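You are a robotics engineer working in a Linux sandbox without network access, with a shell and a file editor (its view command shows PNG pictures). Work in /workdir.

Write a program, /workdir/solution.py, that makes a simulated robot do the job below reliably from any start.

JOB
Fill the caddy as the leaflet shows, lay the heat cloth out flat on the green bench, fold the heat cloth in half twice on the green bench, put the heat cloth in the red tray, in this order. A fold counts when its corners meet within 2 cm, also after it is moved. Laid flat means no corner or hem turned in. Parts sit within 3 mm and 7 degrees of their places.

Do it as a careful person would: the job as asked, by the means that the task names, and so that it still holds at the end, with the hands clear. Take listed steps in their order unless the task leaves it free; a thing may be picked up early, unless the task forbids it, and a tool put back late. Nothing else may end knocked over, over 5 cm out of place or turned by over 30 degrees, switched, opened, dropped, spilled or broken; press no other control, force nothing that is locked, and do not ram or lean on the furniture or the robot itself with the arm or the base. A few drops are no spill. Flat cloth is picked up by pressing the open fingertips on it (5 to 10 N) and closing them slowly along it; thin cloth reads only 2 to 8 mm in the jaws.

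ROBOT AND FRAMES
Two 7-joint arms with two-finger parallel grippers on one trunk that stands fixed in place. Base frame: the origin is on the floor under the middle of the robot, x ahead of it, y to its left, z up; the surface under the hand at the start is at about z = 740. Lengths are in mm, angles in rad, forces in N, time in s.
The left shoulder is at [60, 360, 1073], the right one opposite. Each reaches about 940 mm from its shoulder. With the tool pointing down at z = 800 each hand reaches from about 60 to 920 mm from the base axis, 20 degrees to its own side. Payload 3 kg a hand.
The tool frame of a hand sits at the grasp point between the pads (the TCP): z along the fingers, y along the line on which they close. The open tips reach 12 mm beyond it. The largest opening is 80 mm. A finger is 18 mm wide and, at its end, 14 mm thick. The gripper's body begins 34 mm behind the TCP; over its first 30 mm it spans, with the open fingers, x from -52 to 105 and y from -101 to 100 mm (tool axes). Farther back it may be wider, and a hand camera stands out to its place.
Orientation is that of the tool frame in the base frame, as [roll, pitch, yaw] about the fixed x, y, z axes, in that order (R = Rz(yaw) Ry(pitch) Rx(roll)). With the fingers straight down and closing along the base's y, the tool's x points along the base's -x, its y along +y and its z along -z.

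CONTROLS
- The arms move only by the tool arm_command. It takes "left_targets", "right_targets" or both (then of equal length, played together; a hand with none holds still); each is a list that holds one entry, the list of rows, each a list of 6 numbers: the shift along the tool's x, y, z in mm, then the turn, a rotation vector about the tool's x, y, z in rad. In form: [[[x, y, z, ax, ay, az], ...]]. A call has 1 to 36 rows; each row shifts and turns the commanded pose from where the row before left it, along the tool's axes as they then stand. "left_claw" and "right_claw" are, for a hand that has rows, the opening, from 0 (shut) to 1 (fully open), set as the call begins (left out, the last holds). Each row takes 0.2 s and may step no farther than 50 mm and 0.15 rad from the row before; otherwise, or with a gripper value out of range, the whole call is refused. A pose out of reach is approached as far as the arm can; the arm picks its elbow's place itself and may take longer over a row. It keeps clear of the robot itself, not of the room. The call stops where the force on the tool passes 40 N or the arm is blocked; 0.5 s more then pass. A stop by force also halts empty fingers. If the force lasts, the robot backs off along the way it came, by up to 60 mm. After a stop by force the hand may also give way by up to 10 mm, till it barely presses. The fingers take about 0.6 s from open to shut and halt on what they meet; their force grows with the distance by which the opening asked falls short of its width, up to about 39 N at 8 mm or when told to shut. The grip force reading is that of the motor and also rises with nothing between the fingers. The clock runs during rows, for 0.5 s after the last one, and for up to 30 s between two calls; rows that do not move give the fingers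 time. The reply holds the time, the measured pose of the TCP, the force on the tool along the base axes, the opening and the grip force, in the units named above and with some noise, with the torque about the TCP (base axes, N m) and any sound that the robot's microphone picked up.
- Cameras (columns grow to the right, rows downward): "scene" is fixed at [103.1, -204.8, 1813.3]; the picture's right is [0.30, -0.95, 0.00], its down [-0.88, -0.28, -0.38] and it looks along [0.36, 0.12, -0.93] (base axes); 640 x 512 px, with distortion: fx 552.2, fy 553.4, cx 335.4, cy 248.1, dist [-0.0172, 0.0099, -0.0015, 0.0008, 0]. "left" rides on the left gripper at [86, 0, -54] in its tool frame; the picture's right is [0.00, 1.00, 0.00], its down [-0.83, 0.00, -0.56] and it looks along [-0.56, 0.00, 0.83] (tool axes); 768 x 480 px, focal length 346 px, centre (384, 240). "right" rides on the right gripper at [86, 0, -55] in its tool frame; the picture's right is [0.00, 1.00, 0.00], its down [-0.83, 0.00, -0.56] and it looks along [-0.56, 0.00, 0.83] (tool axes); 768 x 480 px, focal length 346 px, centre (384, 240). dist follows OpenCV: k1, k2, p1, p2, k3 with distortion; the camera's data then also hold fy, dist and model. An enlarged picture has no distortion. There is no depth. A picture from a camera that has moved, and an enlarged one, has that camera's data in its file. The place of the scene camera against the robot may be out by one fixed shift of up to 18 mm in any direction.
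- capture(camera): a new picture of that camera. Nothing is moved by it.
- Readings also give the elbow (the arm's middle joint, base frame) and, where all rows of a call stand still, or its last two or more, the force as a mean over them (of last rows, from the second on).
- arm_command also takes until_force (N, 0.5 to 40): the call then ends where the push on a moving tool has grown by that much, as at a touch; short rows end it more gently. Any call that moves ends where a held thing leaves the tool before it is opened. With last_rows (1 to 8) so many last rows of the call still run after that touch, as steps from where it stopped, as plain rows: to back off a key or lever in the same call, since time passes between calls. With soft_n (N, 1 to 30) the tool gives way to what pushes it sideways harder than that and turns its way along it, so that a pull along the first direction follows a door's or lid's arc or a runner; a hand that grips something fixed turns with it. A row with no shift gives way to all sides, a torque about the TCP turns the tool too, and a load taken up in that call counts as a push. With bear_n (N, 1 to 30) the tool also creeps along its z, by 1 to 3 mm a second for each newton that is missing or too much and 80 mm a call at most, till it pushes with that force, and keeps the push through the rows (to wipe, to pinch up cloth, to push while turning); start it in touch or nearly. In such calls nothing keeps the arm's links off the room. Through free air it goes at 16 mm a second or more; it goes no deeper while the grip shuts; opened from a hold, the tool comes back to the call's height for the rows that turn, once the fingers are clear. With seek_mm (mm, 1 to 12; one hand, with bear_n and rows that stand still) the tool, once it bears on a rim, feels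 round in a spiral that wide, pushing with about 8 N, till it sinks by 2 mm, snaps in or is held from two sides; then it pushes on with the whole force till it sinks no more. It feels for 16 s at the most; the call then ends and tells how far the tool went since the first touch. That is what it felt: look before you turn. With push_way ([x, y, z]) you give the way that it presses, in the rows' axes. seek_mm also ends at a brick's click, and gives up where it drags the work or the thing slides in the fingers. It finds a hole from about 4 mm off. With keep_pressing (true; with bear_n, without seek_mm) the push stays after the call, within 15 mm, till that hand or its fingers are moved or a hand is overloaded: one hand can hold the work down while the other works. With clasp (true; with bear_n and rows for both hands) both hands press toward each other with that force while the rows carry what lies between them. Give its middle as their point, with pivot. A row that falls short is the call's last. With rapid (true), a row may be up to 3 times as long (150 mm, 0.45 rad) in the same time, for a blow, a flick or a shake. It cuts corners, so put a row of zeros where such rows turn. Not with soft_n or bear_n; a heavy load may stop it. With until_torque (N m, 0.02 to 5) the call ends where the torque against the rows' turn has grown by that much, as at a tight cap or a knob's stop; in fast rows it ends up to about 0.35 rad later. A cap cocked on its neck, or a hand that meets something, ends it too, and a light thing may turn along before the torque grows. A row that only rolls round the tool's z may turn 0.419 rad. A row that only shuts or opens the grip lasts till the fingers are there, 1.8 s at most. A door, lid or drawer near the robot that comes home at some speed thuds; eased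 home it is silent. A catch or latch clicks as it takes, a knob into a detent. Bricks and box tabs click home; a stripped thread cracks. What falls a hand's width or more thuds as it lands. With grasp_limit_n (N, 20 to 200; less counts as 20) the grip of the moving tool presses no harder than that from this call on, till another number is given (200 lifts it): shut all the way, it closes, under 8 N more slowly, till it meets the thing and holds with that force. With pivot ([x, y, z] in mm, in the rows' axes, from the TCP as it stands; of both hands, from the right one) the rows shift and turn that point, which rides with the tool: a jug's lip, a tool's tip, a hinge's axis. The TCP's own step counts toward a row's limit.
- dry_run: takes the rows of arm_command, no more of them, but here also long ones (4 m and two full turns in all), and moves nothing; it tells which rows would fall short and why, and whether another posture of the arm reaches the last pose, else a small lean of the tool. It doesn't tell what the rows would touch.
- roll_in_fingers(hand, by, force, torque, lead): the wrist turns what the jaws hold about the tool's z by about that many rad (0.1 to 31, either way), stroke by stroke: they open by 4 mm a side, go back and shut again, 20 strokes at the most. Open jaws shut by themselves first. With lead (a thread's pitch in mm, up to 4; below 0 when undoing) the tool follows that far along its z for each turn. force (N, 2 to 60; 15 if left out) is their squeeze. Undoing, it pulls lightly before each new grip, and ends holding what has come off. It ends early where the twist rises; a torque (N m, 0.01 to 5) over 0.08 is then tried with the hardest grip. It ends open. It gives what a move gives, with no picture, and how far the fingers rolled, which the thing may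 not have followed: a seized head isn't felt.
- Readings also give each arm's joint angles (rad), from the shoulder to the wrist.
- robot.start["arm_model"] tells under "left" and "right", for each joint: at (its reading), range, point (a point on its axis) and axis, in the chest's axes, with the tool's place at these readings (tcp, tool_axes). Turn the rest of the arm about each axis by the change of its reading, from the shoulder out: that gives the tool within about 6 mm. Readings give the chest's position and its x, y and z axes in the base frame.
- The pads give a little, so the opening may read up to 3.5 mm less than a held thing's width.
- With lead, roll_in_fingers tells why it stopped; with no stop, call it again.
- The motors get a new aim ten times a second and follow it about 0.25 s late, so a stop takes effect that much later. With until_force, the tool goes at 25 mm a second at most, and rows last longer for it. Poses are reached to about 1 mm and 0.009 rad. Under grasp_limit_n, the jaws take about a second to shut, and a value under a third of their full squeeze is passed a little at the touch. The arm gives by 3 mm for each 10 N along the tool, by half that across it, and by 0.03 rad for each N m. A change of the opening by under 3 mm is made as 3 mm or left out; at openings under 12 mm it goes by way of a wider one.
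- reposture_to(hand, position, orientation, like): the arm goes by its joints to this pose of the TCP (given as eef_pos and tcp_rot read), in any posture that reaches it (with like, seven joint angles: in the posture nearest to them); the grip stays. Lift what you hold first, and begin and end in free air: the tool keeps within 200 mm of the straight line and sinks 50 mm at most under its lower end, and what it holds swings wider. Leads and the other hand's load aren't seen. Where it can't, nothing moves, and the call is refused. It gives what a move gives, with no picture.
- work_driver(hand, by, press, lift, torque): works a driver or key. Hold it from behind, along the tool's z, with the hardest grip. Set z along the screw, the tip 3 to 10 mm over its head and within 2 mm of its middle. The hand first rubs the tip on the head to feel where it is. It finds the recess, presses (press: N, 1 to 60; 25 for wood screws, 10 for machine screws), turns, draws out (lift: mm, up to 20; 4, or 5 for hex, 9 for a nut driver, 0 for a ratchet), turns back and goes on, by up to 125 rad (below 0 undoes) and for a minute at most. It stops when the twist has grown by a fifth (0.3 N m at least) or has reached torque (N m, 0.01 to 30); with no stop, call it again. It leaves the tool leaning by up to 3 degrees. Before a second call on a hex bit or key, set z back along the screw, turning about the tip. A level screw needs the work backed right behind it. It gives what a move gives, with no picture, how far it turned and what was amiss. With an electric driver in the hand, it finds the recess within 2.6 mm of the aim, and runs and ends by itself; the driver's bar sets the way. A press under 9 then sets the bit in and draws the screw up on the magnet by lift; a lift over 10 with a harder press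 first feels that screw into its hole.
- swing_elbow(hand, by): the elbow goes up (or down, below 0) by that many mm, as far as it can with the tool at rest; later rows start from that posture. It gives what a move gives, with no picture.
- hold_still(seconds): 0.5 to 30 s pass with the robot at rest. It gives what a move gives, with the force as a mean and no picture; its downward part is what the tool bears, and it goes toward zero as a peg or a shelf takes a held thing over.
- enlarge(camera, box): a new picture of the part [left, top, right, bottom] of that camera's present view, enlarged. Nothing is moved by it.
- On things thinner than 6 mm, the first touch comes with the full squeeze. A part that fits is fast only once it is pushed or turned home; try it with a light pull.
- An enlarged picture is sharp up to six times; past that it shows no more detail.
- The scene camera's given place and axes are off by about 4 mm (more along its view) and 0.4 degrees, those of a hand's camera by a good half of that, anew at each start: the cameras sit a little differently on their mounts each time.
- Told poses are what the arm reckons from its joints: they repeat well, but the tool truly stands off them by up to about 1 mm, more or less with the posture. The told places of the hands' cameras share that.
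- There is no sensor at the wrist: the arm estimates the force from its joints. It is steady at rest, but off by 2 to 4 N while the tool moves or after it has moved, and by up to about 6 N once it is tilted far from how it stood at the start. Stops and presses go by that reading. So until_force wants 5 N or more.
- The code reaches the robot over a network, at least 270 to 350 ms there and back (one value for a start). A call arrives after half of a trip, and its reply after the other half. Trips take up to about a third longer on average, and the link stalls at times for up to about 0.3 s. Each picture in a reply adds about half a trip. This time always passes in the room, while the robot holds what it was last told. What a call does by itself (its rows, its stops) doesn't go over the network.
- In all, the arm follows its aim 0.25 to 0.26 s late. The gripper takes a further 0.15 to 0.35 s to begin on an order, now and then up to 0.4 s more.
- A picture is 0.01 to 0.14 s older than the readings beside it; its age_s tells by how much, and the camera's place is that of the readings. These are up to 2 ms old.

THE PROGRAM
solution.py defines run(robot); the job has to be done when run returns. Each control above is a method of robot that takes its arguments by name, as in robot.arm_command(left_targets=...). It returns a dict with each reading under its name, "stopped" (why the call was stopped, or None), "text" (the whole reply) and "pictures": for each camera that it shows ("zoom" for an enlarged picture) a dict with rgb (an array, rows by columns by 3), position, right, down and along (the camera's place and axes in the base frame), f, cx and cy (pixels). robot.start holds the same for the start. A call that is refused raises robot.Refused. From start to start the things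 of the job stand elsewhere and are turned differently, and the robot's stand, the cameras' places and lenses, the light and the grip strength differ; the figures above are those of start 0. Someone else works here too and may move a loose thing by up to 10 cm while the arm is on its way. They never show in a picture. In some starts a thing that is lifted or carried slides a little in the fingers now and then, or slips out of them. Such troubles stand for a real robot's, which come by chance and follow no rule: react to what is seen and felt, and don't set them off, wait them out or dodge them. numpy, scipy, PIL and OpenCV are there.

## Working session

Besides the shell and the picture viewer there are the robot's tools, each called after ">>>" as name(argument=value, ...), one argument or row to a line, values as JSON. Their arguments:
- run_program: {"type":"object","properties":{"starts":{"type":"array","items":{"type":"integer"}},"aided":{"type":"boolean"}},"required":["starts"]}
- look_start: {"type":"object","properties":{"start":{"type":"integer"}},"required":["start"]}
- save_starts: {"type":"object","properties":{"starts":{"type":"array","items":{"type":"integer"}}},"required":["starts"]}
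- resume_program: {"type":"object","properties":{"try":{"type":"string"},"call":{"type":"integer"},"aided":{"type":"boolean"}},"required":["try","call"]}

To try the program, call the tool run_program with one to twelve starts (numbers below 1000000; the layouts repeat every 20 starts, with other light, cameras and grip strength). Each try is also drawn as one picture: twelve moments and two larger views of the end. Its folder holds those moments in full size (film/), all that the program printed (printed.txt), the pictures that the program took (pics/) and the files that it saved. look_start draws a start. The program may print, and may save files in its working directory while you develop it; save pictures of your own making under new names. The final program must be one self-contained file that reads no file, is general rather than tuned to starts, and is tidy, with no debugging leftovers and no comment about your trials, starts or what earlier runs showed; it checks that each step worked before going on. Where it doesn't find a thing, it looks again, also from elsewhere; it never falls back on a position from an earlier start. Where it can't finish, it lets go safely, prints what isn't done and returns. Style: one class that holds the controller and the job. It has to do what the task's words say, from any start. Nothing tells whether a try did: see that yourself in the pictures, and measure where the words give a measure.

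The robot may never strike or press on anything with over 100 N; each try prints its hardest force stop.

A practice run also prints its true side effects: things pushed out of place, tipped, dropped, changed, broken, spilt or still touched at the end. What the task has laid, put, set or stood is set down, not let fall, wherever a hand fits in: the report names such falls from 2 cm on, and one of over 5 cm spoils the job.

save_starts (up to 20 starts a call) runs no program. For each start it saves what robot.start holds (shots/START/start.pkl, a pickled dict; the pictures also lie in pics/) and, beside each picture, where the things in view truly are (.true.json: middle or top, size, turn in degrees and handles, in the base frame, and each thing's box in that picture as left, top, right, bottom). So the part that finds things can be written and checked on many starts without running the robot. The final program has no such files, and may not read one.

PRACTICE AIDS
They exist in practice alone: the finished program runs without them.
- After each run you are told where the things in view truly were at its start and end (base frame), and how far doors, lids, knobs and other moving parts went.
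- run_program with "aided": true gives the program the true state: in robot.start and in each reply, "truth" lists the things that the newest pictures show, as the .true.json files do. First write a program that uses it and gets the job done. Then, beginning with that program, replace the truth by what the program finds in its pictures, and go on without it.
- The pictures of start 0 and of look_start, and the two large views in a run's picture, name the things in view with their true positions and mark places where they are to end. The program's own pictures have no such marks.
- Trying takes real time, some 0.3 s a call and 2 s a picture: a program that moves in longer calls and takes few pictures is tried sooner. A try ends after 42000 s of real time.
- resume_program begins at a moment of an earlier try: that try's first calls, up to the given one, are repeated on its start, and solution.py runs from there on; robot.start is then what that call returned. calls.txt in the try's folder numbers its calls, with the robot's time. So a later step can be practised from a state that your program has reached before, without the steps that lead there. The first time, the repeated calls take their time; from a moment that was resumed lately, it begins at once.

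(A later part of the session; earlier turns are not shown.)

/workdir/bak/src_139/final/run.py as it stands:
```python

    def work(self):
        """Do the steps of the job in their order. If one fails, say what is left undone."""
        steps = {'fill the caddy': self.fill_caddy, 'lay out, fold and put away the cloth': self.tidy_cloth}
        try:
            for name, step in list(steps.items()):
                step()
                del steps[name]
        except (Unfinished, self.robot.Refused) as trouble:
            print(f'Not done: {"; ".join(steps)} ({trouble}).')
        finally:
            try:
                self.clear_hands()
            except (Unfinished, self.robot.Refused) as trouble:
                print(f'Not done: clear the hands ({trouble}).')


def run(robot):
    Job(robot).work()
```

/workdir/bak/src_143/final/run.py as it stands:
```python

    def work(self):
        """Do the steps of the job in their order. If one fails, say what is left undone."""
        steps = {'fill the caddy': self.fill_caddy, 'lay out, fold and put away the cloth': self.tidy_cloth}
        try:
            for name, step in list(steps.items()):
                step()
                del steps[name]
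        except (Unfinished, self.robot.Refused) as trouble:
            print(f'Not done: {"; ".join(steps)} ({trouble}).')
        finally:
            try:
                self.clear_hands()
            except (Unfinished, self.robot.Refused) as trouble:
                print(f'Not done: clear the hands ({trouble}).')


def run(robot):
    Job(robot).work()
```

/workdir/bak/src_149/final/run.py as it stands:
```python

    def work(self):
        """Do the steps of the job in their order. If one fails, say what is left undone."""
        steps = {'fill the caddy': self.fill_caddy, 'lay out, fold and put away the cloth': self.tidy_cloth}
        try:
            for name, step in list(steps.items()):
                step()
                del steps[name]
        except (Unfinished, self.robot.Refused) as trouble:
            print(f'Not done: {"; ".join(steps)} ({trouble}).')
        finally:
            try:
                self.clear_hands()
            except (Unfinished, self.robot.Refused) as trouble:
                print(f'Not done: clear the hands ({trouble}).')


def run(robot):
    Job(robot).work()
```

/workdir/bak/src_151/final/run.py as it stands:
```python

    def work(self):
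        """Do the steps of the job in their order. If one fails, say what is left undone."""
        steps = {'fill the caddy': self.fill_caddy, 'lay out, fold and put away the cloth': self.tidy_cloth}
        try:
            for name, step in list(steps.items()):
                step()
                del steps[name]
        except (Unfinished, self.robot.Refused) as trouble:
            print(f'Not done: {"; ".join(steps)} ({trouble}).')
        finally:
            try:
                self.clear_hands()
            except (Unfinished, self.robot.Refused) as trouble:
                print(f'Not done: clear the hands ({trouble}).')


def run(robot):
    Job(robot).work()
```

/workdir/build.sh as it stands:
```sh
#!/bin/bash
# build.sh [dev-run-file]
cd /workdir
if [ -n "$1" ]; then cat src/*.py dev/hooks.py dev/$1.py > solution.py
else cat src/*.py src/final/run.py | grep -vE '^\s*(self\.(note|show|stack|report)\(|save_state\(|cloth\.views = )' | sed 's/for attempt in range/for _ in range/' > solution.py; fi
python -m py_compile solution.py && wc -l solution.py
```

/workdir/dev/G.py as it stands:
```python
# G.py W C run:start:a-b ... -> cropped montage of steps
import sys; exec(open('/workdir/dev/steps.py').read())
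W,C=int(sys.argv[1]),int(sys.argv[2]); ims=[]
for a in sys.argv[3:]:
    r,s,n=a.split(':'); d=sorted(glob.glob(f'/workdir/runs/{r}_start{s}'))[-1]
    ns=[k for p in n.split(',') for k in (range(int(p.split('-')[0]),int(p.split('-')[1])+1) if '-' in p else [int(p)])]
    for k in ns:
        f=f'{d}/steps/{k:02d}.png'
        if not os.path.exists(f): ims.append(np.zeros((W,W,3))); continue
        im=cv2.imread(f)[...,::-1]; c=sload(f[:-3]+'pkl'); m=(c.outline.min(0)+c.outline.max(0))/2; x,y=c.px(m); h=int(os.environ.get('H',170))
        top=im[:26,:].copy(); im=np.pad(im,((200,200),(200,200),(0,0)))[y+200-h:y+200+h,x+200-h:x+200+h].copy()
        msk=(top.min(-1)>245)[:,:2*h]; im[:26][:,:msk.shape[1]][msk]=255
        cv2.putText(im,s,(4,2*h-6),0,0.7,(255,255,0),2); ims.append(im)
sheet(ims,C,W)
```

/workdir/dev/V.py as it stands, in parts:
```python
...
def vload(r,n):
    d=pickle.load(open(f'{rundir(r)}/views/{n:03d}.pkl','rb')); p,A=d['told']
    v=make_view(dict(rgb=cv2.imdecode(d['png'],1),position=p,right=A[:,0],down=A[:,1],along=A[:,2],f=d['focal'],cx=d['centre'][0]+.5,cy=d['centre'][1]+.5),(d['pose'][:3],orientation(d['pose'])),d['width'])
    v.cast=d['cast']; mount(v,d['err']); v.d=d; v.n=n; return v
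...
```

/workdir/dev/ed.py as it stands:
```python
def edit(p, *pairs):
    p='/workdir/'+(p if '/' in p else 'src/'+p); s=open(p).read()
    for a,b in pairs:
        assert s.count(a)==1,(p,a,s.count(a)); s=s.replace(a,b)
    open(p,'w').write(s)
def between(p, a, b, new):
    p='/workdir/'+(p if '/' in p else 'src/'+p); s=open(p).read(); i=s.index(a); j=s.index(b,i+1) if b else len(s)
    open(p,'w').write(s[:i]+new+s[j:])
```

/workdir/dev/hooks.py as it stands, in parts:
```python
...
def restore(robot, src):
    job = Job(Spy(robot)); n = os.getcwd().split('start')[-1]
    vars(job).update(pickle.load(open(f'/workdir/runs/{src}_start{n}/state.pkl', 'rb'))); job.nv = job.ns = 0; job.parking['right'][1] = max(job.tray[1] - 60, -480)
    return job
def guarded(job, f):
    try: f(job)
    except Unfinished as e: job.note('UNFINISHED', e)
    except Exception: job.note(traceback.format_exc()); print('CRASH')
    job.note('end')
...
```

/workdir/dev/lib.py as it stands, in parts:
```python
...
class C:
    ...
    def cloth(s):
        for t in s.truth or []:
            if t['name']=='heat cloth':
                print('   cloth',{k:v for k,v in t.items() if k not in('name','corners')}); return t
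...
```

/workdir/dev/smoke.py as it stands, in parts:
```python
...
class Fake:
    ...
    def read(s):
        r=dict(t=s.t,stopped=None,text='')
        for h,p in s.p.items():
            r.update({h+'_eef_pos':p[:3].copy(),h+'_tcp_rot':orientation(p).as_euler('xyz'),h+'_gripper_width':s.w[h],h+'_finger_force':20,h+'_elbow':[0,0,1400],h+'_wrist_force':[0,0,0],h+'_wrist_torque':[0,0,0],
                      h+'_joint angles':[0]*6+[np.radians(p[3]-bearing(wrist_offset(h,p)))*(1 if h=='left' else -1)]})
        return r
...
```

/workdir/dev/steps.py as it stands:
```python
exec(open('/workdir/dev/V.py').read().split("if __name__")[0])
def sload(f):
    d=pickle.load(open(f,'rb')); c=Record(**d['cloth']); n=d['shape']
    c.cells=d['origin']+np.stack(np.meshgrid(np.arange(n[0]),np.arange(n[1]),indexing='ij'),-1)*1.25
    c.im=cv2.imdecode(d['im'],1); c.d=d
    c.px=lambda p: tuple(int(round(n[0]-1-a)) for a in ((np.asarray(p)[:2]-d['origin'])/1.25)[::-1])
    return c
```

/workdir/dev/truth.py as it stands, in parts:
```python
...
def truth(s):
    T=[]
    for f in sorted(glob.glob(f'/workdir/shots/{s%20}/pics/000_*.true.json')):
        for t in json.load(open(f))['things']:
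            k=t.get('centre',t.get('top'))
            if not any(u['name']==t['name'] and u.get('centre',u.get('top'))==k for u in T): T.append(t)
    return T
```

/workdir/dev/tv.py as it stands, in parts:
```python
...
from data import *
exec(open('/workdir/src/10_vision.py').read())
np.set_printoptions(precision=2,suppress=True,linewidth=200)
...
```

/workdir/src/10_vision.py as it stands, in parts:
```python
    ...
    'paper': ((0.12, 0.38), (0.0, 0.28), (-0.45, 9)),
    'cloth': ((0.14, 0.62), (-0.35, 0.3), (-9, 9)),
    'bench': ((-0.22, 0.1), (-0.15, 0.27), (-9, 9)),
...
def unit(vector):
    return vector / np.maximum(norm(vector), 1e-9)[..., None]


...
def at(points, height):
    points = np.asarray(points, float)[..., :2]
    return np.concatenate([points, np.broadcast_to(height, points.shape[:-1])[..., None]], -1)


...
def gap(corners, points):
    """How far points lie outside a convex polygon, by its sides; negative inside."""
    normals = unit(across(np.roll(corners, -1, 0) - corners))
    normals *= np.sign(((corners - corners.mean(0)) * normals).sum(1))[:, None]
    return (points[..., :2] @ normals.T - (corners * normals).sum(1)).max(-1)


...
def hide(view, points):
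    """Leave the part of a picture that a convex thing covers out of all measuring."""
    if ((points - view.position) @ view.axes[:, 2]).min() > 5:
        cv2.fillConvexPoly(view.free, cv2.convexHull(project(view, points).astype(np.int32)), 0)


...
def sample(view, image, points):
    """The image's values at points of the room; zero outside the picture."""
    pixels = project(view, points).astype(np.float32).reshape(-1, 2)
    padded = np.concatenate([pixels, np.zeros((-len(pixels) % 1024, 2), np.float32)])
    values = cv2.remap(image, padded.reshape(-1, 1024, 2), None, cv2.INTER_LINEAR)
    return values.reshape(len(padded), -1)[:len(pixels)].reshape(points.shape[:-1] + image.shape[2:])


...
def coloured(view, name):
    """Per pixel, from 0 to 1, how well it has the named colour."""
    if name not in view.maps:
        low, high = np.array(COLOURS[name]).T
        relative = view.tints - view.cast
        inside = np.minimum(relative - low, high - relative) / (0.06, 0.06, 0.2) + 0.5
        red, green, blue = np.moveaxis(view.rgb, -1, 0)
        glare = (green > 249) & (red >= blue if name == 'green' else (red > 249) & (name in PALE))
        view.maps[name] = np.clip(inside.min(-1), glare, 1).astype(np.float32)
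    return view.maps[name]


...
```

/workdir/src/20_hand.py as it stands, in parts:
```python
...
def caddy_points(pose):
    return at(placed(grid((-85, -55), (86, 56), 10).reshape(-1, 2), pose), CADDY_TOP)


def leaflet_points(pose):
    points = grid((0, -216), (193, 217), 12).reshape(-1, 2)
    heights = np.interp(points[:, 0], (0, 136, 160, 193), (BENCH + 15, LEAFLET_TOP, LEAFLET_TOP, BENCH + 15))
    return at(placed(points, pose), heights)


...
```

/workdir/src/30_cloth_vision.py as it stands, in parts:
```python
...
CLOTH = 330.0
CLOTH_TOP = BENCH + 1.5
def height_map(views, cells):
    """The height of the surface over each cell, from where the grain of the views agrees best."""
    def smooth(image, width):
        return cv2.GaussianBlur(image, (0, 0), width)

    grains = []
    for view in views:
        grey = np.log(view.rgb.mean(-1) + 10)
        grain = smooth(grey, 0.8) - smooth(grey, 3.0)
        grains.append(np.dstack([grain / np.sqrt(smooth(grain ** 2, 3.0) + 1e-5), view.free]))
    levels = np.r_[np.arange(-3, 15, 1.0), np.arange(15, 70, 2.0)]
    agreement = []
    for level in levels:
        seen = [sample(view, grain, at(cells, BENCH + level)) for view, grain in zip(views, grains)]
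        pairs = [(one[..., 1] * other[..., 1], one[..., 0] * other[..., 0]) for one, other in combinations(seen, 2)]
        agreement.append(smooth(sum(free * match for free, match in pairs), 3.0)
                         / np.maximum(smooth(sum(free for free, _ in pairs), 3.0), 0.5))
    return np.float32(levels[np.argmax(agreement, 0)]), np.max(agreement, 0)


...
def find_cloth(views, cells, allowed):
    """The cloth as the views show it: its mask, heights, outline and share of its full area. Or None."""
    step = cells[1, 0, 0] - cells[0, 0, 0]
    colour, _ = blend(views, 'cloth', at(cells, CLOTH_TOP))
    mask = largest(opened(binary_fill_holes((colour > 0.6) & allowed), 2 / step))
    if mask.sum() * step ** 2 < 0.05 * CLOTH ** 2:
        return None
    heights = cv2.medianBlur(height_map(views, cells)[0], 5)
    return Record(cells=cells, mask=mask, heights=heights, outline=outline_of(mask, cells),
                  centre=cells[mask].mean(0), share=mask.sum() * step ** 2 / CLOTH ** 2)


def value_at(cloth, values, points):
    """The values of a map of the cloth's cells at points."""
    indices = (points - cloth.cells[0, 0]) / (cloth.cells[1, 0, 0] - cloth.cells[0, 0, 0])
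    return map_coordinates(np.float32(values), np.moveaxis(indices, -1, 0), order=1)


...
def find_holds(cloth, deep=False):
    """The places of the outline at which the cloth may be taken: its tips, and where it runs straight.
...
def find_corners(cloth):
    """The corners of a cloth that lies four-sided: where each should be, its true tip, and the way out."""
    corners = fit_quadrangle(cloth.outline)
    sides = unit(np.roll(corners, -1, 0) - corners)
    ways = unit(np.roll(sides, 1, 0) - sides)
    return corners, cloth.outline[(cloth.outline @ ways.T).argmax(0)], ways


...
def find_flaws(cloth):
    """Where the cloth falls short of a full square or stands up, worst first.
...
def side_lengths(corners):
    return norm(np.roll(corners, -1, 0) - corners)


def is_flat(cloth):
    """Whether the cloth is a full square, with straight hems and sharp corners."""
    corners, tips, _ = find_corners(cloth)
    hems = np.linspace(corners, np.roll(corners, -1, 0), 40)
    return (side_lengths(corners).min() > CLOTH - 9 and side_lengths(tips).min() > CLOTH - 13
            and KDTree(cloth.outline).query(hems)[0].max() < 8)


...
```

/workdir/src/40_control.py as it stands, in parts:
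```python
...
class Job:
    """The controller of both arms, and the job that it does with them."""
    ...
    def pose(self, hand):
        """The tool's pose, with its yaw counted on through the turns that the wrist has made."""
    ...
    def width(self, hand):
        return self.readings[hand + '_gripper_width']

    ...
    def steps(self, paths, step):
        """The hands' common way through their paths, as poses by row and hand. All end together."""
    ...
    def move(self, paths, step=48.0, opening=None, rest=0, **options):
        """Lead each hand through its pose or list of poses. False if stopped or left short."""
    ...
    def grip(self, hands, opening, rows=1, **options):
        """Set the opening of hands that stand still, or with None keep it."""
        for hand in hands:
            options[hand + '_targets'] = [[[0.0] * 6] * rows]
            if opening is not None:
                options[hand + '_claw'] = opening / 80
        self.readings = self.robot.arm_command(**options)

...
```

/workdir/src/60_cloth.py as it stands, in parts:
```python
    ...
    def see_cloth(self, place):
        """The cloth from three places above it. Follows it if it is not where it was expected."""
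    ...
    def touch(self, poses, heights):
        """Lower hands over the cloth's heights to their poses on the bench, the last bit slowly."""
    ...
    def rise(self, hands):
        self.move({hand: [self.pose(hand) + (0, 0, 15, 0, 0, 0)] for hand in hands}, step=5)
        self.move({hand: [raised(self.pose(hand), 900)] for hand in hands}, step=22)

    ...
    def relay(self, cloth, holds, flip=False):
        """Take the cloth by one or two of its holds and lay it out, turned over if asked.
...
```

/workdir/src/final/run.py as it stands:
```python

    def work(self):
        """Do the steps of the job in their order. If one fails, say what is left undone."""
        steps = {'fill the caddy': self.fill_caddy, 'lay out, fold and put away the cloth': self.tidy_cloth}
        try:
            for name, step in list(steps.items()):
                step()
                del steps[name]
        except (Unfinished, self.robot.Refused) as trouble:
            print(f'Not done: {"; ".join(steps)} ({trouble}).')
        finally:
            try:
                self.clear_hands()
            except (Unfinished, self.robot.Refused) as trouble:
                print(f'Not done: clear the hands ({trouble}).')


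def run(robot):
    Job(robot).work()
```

```bash
cd /workdir; python - <<'E'
exec(open('/workdir/dev/ed.py').read())
edit('10_vision.py',('''        relative = view.tints - view.cast
''','''        relative = view.tints - view.cast
        if name == 'cloth':  # blue light from the sky takes away some of its red
            relative[..., 0] += 0.55 * np.maximum(relative[..., 1], 0)
'''),("'cloth': ((0.14, 0.62), (-0.35, 0.3)","'cloth': ((0.16, 0.62), (-0.35, 0.33)"))
edit('30_cloth_vision.py',('''    """The height of the surface over each cell, from where the grain of the views agrees best."""''',
'''    """The height of the surface over each cell, from where the grain of the views agrees best.

    Where glare leaves no grain, it is taken to be low.
    """'''),
('''    return np.float32(levels[np.argmax(agreement, 0)]), np.max(agreement, 0)''',
'''    glare = np.max([sample(view, view.rgb[..., 1], at(cells, CLOTH_TOP)) for view in views], 0) > 245
    return np.float32(np.where(glare & (np.max(agreement, 0) < 0.35), 3, levels[np.argmax(agreement, 0)]))'''),
('height_map(views, cells)[0], 5)','height_map(views, cells), 5)'),
('''    hems = np.linspace(corners, np.roll(corners, -1, 0), 40)
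    return (side_lengths(corners).min() > CLOTH - 9 and side_lengths(tips).min() > CLOTH - 13
            and KDTree(cloth.outline).query(hems)[0].max() < 8)''',
'''    hems = np.linspace(corners, np.roll(corners, -1, 0), 40)
    lacks = KDTree(cloth.outline).query(hems)[0] * (value_at(cloth, cloth.mask, hems) < 0.5)
    return side_lengths(corners).min() > CLOTH - 9 and side_lengths(tips).min() > CLOTH - 13 and lacks.max() < 8'''))
E
python - <<'E'
exec(open('/workdir/dev/steps.py').read())
ims=[]
for s,n in ((302,12),(302,15),(302,18),(309,9),(305,13),(308,24),(300,3),(310,6)):
    c=sload(f'runs/152_start{s}/steps/{n:02d}.pkl'); im=c.im.copy(); k=c.d['known']
    V=[vload(f'152_start{s}',j) for j in range(c.d['view']-2,c.d['view']+1)]
    for v in V: hide(v,caddy_points(k['caddy'])); hide(v,leaflet_points(k['leaflet']))
    e=find_cloth(V,c.cells,gap(k['bench'],c.cells)<-3)
    print(s,n,round(c.share,3),round(e.share,3),is_flat(e),side_lengths(find_corners(e)[1]),[(round(f.lack),round(f.height)) for f in find_flaws(e)])
E
cat > dev/lab_s.py <<'E'
SRC = '152'
def state(job, tag):
    c = job.see_cloth(job.square[:2]); job.show(c, None, tag)
    job.note('RESULT', tag, is_flat(c), side_lengths(find_corners(c)[1]).round(), [(f.place.round(), round(f.lack), round(f.height), 'T' * bool(f.tent)) for f in find_flaws(c)]); return c
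def run(robot): guarded(restore(robot, SRC), body)
E
cat > dev/ms.sh <<'E'
#!/bin/bash
cd /workdir; cat dev/lab_s.py - > dev/run_lab2.py; ./build.sh run_lab2
E
chmod +x dev/ms.sh
dev/ms.sh <<'E'
def lay(self, paths):
    hands = list(paths)
    out = {h: np.r_[unit(p[-1, :2] - p[-2, :2]), 0, 0, 0, 0] for h, p in paths.items()}
    up = np.array([0, 0, 1, 0, 0, 0.])
    end = {h: p[-1] - 5 * up - 16 * out[h] for h, p in paths.items()}
    self.move({hand: path[0] for hand, path in paths.items()}, step=30, rest=3)
    self.move({h: np.vstack([p[1:-2], end[h] + 12 * out[h] + 26 * up]) for h, p in paths.items()})
    self.move({h: end[h] + 5 * up for h in hands}, step=8)
    self.note('laid', [self.width(h) for h in paths], self.truth())
    self.grip(hands, 14, rows=2)
    self.touch(end, dict.fromkeys(hands, -3))
    self.grip(hands, None, rows=3, bear_n=7)
    self.grip(hands, 46, rows=3, bear_n=7)
    self.note('opened', self.truth())
    self.move({h: self.pose(h) + 18 * out[h] for h in hands}, step=4)
    self.note('dragged', self.truth())
    self.rise(hands)
Job.lay = lay
def body(job):
    c = job.see_cloth(job.square[:2])
    for i in range(2):
        job.relay(c, find_holds(c, True)); c = state(job, 'deep')
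E
```

```text
302 12 0.976 1.006 True [317.31 332.89 326.48 329.38] [(4, 15), (4, 14)]
302 15 1.021 1.036 True [335.35 334.94 332.78 331.92] [(0, 12), (4, 12)]
302 18 1.019 1.037 True [331.08 331.77 333.51 331.31] []
309 9 1.021 1.02 True [328.91 333.57 329.72 331.08] []
305 13 0.998 0.997 False [333.04 315.01 312.15 316.45] [(16, 5), (11, 12), (3, 9)]
308 24 1.026 1.033 True [330.41 332.04 329.56 335.93] [(0, 12), (4, 11), (2, 11), (5, 11)]
300 3 1.041 1.04 True [330.7  331.57 333.73 329.76] []
310 6 1.032 1.03 False [330.79 321.86 327.82 326.26] [(11, 9)]
2471 solution.py
```

>>> resume_program(
  try="152_start308",
  call=231,
  aided=true,
)

```text
start 308: the program ran to its end; ended at 700 s after 92 calls; force stops 0; side effects: kit tray was pushed out of place; picture: runs/153_start308/film.png
truly, at the start (base frame, mm): wooden caddy middle [492.0, 326.0, 757.0], turned -89.0 degrees; green stringer tube middle [668.0, 486.0, 797.0], turned -87.0 degrees; red stringer tube middle [721.0, 427.0, 797.0], turned -87.0 degrees; blue stringer tube middle [665.0, 398.0, 797.0], turned -61.0 degrees; black stringer tube middle [650.0, 316.0, 797.0], turned -108.0 degrees; short candle middle [441.0, 580.0, 779.0], turned -115.0 degrees; short candle middle [352.0, 464.0, 779.0], turned -64.0 degrees; candle block middle [693.0, 231.0, 765.0], turned -144.0 degrees; glue bottle middle [551.0, 538.0, 784.0], turned -169.0 degrees; heat cloth middle [561.0, 25.0, 758.0], its own corners [[534.0, 115.0, 741.0], [492.0, -28.0, 741.0], [585.0, -119.0, 741.0], [669.0, 106.0, 741.0]], 33% lying open; green bench top [670.0, 93.0, 740.0], turned 90.0 degrees; kit tray top [540.0, -285.0, 744.0], turned -90.0 degrees; red tray middle [540.0, -285.0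, 755.0], turned -90.0 degrees; leaflet middle [862.0, 405.0, 873.0], turned -86.0 degrees
truly, at the end (base frame, mm): wooden caddy middle [491.0, 326.0, 757.0], turned -90.0 degrees; green stringer tube middle [520.0, 263.0, 805.0], turned -87.0 degrees; red stringer tube middle [520.0, 389.0, 805.0], turned -79.0 degrees; blue stringer tube middle [520.0, 305.0, 805.0], turned -62.0 degrees; black stringer tube middle [519.0, 347.0, 805.0], turned -107.0 degrees; short candle middle [463.0, 386.0, 787.0], turned -112.0 degrees; short candle middle [464.0, 345.0, 787.0], turned -154.0 degrees; candle block middle [464.0, 308.0, 773.0], turned -180.0 degrees; glue bottle middle [463.0, 267.0, 792.0], turned -169.0 degrees; heat cloth middle [516.0, -29.0, 742.0], its own corners [[364.0, 145.0, 741.0], [341.0, -168.0, 741.0], [667.0, -206.0, 741.0], [686.0, 120.0, 741.0]], 94% lying open; green bench top [670.0, 93.0, 740.0], turned 90.0 degrees; kit tray top [540.0, -371.0, 744.0], turned -90.0 degrees; red tray middle [540.0, -371.0, 755.0], turned -90.0 degrees
```

```bash
cd /workdir; cut -c1-220 runs/153*/log.txt; H=180 python dev/G.py 390 4 153:308:1-4
```

```text
[529] cloth (([556.  ,   5.61]), (0.9553489439853077))
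[541] STEP 1 [[397.0, 180.0, 741.0], [404.0, -152.0, 741.0], [723.0, -156.0, 743.0], [716.0, 124.0, 741.0]] {'left': (([434., 161., 754., -92.,  16.,   0.]), 39), 'right': (([ 440., -132.,  752.,   96.,    0.,    0.]), 3
[541] kinds {'left': 'corner', 'right': 'corner'}
[553] pinch [('left', (757.6), 2.4, 35.9), ('right', (756.5), 1.8, 33.1)]
[562] taut 306.4 [(2.4, ([ 0.4, -1.6, -0.5])), (1.8, ([-0.5,  2.7, -0.5]))]
[562] lay -1 147 380 0
[572] laid [2.4, 1.7] ([[402, 154, 741], [386, -173, 741], [684, -186, 741], [683, 137, 741]], [282, 298, 323, 327, 429, 442])
[582] opened ([[383, 152, 740], [365, -171, 741], [684, -188, 741], [683, 137, 741]], [300, 319, 324, 325, 443, 454])
[584] dragged ([[365, 152, 740], [347, -171, 741], [665, -202, 741], [682, 124, 741]], [318, 320, 324, 326, 446, 464])
[605] cloth (([514.2 , -25.15]), (1.0169306703397611))
[615] cloth (([514.44, -25.1 ]), (1.0170311065197428))
[615] STEP 2 [[365.0, 154.0, 741.0], [338.0, -175.0, 741.0], [664.0, -203.0, 741.0], [682.0, 123.0, 741.0]] None
[615] RESULT deep False [326. 327. 318. 329.] []
[628] STEP 3 [[365.0, 154.0, 741.0], [338.0, -175.0, 741.0], [664.0, -203.0, 741.0], [682.0, 123.0, 741.0]] {'left': (([401., 137., 752., -96.,   0.,   0.]), 39), 'right': (([ 377., -156.,  752.,   94.,    0.,    0.]), 3
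[628] kinds {'left': 'corner', 'right': 'corner'}
[641] pinch [('left', (757.7), 2.4, 36.5), ('right', (758.6), 1.6, 35.9)]
[649] taut 290.2 [(2.4, ([ 0. , -4.3, -0.8])), (1.6, ([-0.3,  4.4,  2.4]))]
[649] lay -1 147 380 0
[658] laid [2.4, 1.6] ([[403, 148, 741], [386, -172, 741], [689, -190, 741], [688, 136, 741]], [285, 304, 320, 326, 431, 443])
[667] opened ([[383, 147, 740], [366, -170, 741], [687, -193, 741], [687, 135, 741]], [304, 317, 322, 328, 443, 456])
[670] dragged ([[366, 146, 740], [348, -170, 741], [668, -206, 741], [686, 121, 741]], [317, 321, 322, 327, 446, 464])
[690] cloth (([524.1 , -28.38]), (0.9761966253443526))
[700] cloth (([524.24, -28.34]), (0.9751922635445363))
[700] STEP 4 [[364.0, 145.0, 741.0], [341.0, -168.0, 741.0], [667.0, -206.0, 741.0], [686.0, 120.0, 741.0]] None
[700] RESULT deep False [326. 329. 321. 312.] [(([375., -30.]), 26, 17, 'T'), (([ 361., -173.]), 12, 6, ''), (([684., -39.]), 11, 3, '')]
[700] end
```

View /workdir/v/m.png

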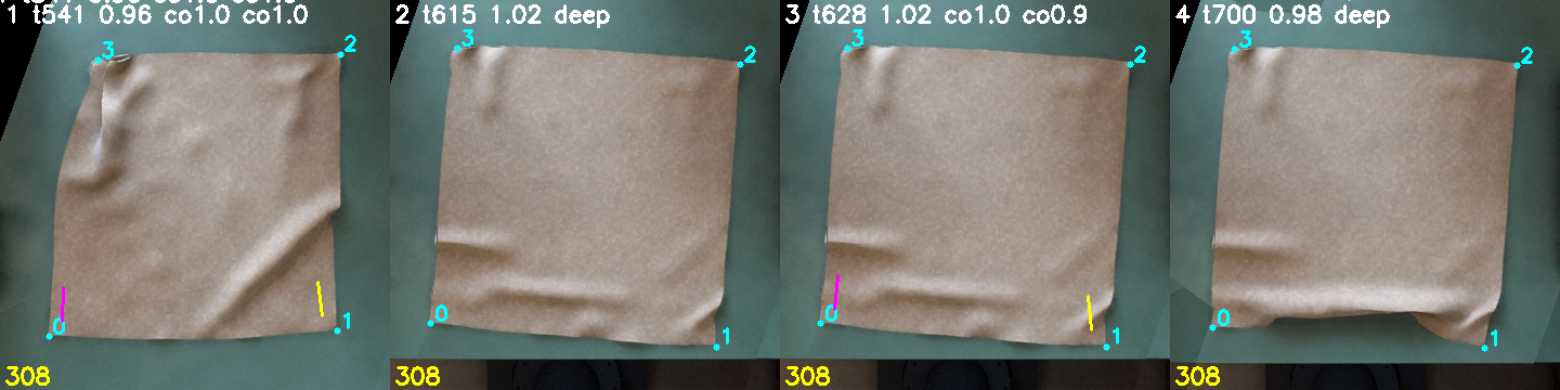

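```bash
cd /workdir; dev/ms.sh <<'E'
INSET = 25.0
def body(job):
    c = job.see_cloth(job.square[:2])
    for i in range(2):
        job.relay(c, find_holds(c)); c = state(job, 'inset')
E
```

```text
2454 solution.py
```

>>> resume_program(
  try="152_start308",
  call=231,
  aided=true,
)

```text
start 308: the program ran to its end; ended at 657 s after 64 calls; force stops 1, the hardest at 55 N; side effects: kit tray was pushed out of place; picture: runs/154_start308/film.png
truly, at the start (base frame, mm): wooden caddy middle [492.0, 326.0, 757.0], turned -89.0 degrees; green stringer tube middle [668.0, 486.0, 797.0], turned -87.0 degrees; red stringer tube middle [721.0, 427.0, 797.0], turned -87.0 degrees; blue stringer tube middle [665.0, 398.0, 797.0], turned -61.0 degrees; black stringer tube middle [650.0, 316.0, 797.0], turned -108.0 degrees; short candle middle [441.0, 580.0, 779.0], turned -115.0 degrees; short candle middle [352.0, 464.0, 779.0], turned -64.0 degrees; candle block middle [693.0, 231.0, 765.0], turned -144.0 degrees; glue bottle middle [551.0, 538.0, 784.0], turned -169.0 degrees; heat cloth middle [561.0, 25.0, 758.0], its own corners [[534.0, 115.0, 741.0], [492.0, -28.0, 741.0], [585.0, -119.0, 741.0], [669.0, 106.0, 741.0]], 33% lying open; green bench top [670.0, 93.0, 740.0], turned 90.0 degrees; kit tray top [540.0, -285.0, 744.0], turned -90.0 degrees; red tray middle [540.0, -285.0, 755.0], turned -90.0 degrees; leaflet middle [862.0, 405.0, 873.0], turned -86.0 degrees
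truly, at the end (base frame, mm): wooden caddy middle [491.0, 326.0, 757.0], turned -90.0 degrees; green stringer tube middle [520.0, 263.0, 805.0], turned -87.0 degrees; red stringer tube middle [520.0, 389.0, 805.0], turned -79.0 degrees; blue stringer tube middle [520.0, 305.0, 805.0], turned -62.0 degrees; black stringer tube middle [519.0, 347.0, 805.0], turned -107.0 degrees; short candle middle [463.0, 386.0, 787.0], turned -112.0 degrees; short candle middle [464.0, 345.0, 787.0], turned -154.0 degrees; candle block middle [464.0, 308.0, 773.0], turned -180.0 degrees; glue bottle middle [463.0, 267.0, 792.0], turned -169.0 degrees; heat cloth middle [554.0, -1.0, 741.0], its own corners [[396.0, 173.0, 741.0], [381.0, -158.0, 741.0], [715.0, -175.0, 745.0], [725.0, 148.0, 745.0]], 100% lying open; green bench top [670.0, 93.0, 740.0], turned 90.0 degrees; kit tray top [540.0, -371.0, 744.0], turned -90.0 degrees; red tray middle [540.0, -371.0, 755.0], turned -90.0 degrees
```

```bash
cd /workdir; grep -E "STEP|RESULT|taut" runs/154*/log.txt | cut -c1-150 ; H=180 python dev/G.py 390 4 152:308:3,4 154:308:2,4
```

```text
[541] STEP 1 [[397.0, 180.0, 741.0], [404.0, -152.0, 741.0], [723.0, -156.0, 743.0], [716.0, 124.0, 741.0]] {'left': (([412., 154., 753., -94.,   0., 
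[559] taut 286.8 [(2.5, ([ 1.5, -2.1, -0.9])), (2.6, ([-0.9,  1.7,  0.3]))]
[592] STEP 2 [[377.0, 151.0, 742.0], [378.0, -175.0, 741.0], [705.0, -183.0, 741.0], [705.0, 145.0, 741.0]] None
[592] RESULT inset True [326. 324. 329. 326.] [(([ 379., -143.]), 0, 19, 'T'), (([ 381., -173.]), 6, 12, 'T'), (([378., 150.]), 6, 11, 'T')]
[606] STEP 3 [[377.0, 151.0, 742.0], [378.0, -175.0, 741.0], [705.0, -183.0, 741.0], [705.0, 145.0, 741.0]] {'right': (([ 695., -156.,  753.,   86.,  
[625] taut 285.2 [(2.5, ([ 0.6, -4. ,  0. ])), (1.9, ([-0.2,  6.3,  0.4]))]
[656] STEP 4 [[396.0, 173.0, 741.0], [381.0, -158.0, 741.0], [715.0, -175.0, 745.0], [725.0, 148.0, 745.0]] None
[656] RESULT inset False [332. 327. 328. 329.] [(([722., 155.]), 8, 12, 'T')]
```

View /workdir/v/m.png

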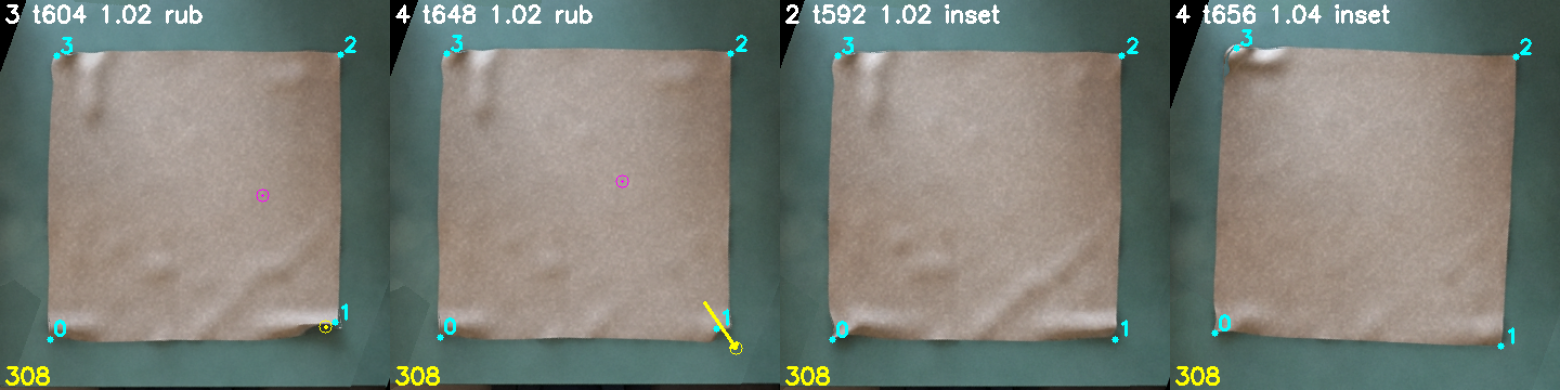

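```bash
cd /workdir && ls && ls src src/final dev && wc -l src/*.py src/final/*.py && cat build.sh
```

```text
__pycache__
bak
build.sh
data
dev
pics
runs
shots
solution.py
src
start0
v
dev:
A1.py
CALL.sh
CC.py
EAR.py
EAR2.py
FL.py
FL2.py
G.py
H.py
HANG.py
INS.py
K.py
L.sh
L2.sh
L3.sh
LL.sh
LY.py
LY2.py
P1.py
P2.py
PAR.py
PR.py
PW.py
Q.py
Q2.py
Q3.py
QC.py
QF.py
QV.py
RB.py
S.py
S2.sh
SC.py
SN.py
T2.py
TR.py
U.py
V.py
W.py
W.sh
W2.py
W3.sh
X.sh
Z.py
__pycache__
data.py
ed.py
heaps.py
hooks.py
lab_base.py
lab_q.py
lab_s.py
lay.py
layout_runs.txt
layouts.pkl
lib.py
mk.sh
mont.py
mq.sh
ms.sh
params.txt
plotlay.py
pstat.py
run_all.py
run_caddy.py
run_drop.py
run_fold.py
run_force.py
run_hang.py
run_lab.py
run_lab0.py
run_lab2.py
run_look.py
run_mid.py
run_relays.py
run_resume.py
run_rev.py
run_rub.py
run_slant.py
run_spread.py
run_sweep.py
run_sym.py
run_tent.py
run_var.py
run_wide.py
run_x.py
smoke.py
steps.py
tflaw.py
tholds.py
tlay.py
tlying.py
tmid.py
tparts.py
tplan.py
truth.py
tslip.py
tsurvey.py
tv.py
two.py
variants.txt

src:
10_vision.py
20_hand.py
30_cloth_vision.py
35_cloth_plans.py
40_control.py
50_caddy.py
60_cloth.py
70_fold.py
final

src/final:
run.py
   505 src/10_vision.py
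   166 src/20_hand.py
   238 src/30_cloth_vision.py
   387 src/35_cloth_plans.py
   182 src/40_control.py
   328 src/50_caddy.py
   290 src/60_cloth.py
   223 src/70_fold.py
    19 src/final/run.py
  2338 total
#!/bin/bash
# build.sh [dev-run-file]
cd /workdir
if [ -n "$1" ]; then cat src/*.py dev/hooks.py dev/$1.py > solution.py
else cat src/*.py src/final/run.py | grep -vE '^\s*(self\.(note|show|stack|report)\(|save_state\(|cloth\.views = )' | sed 's/for attempt in range/for _ in range/' > solution.py; fi
python -m py_compile solution.py && wc -l solution.py
```

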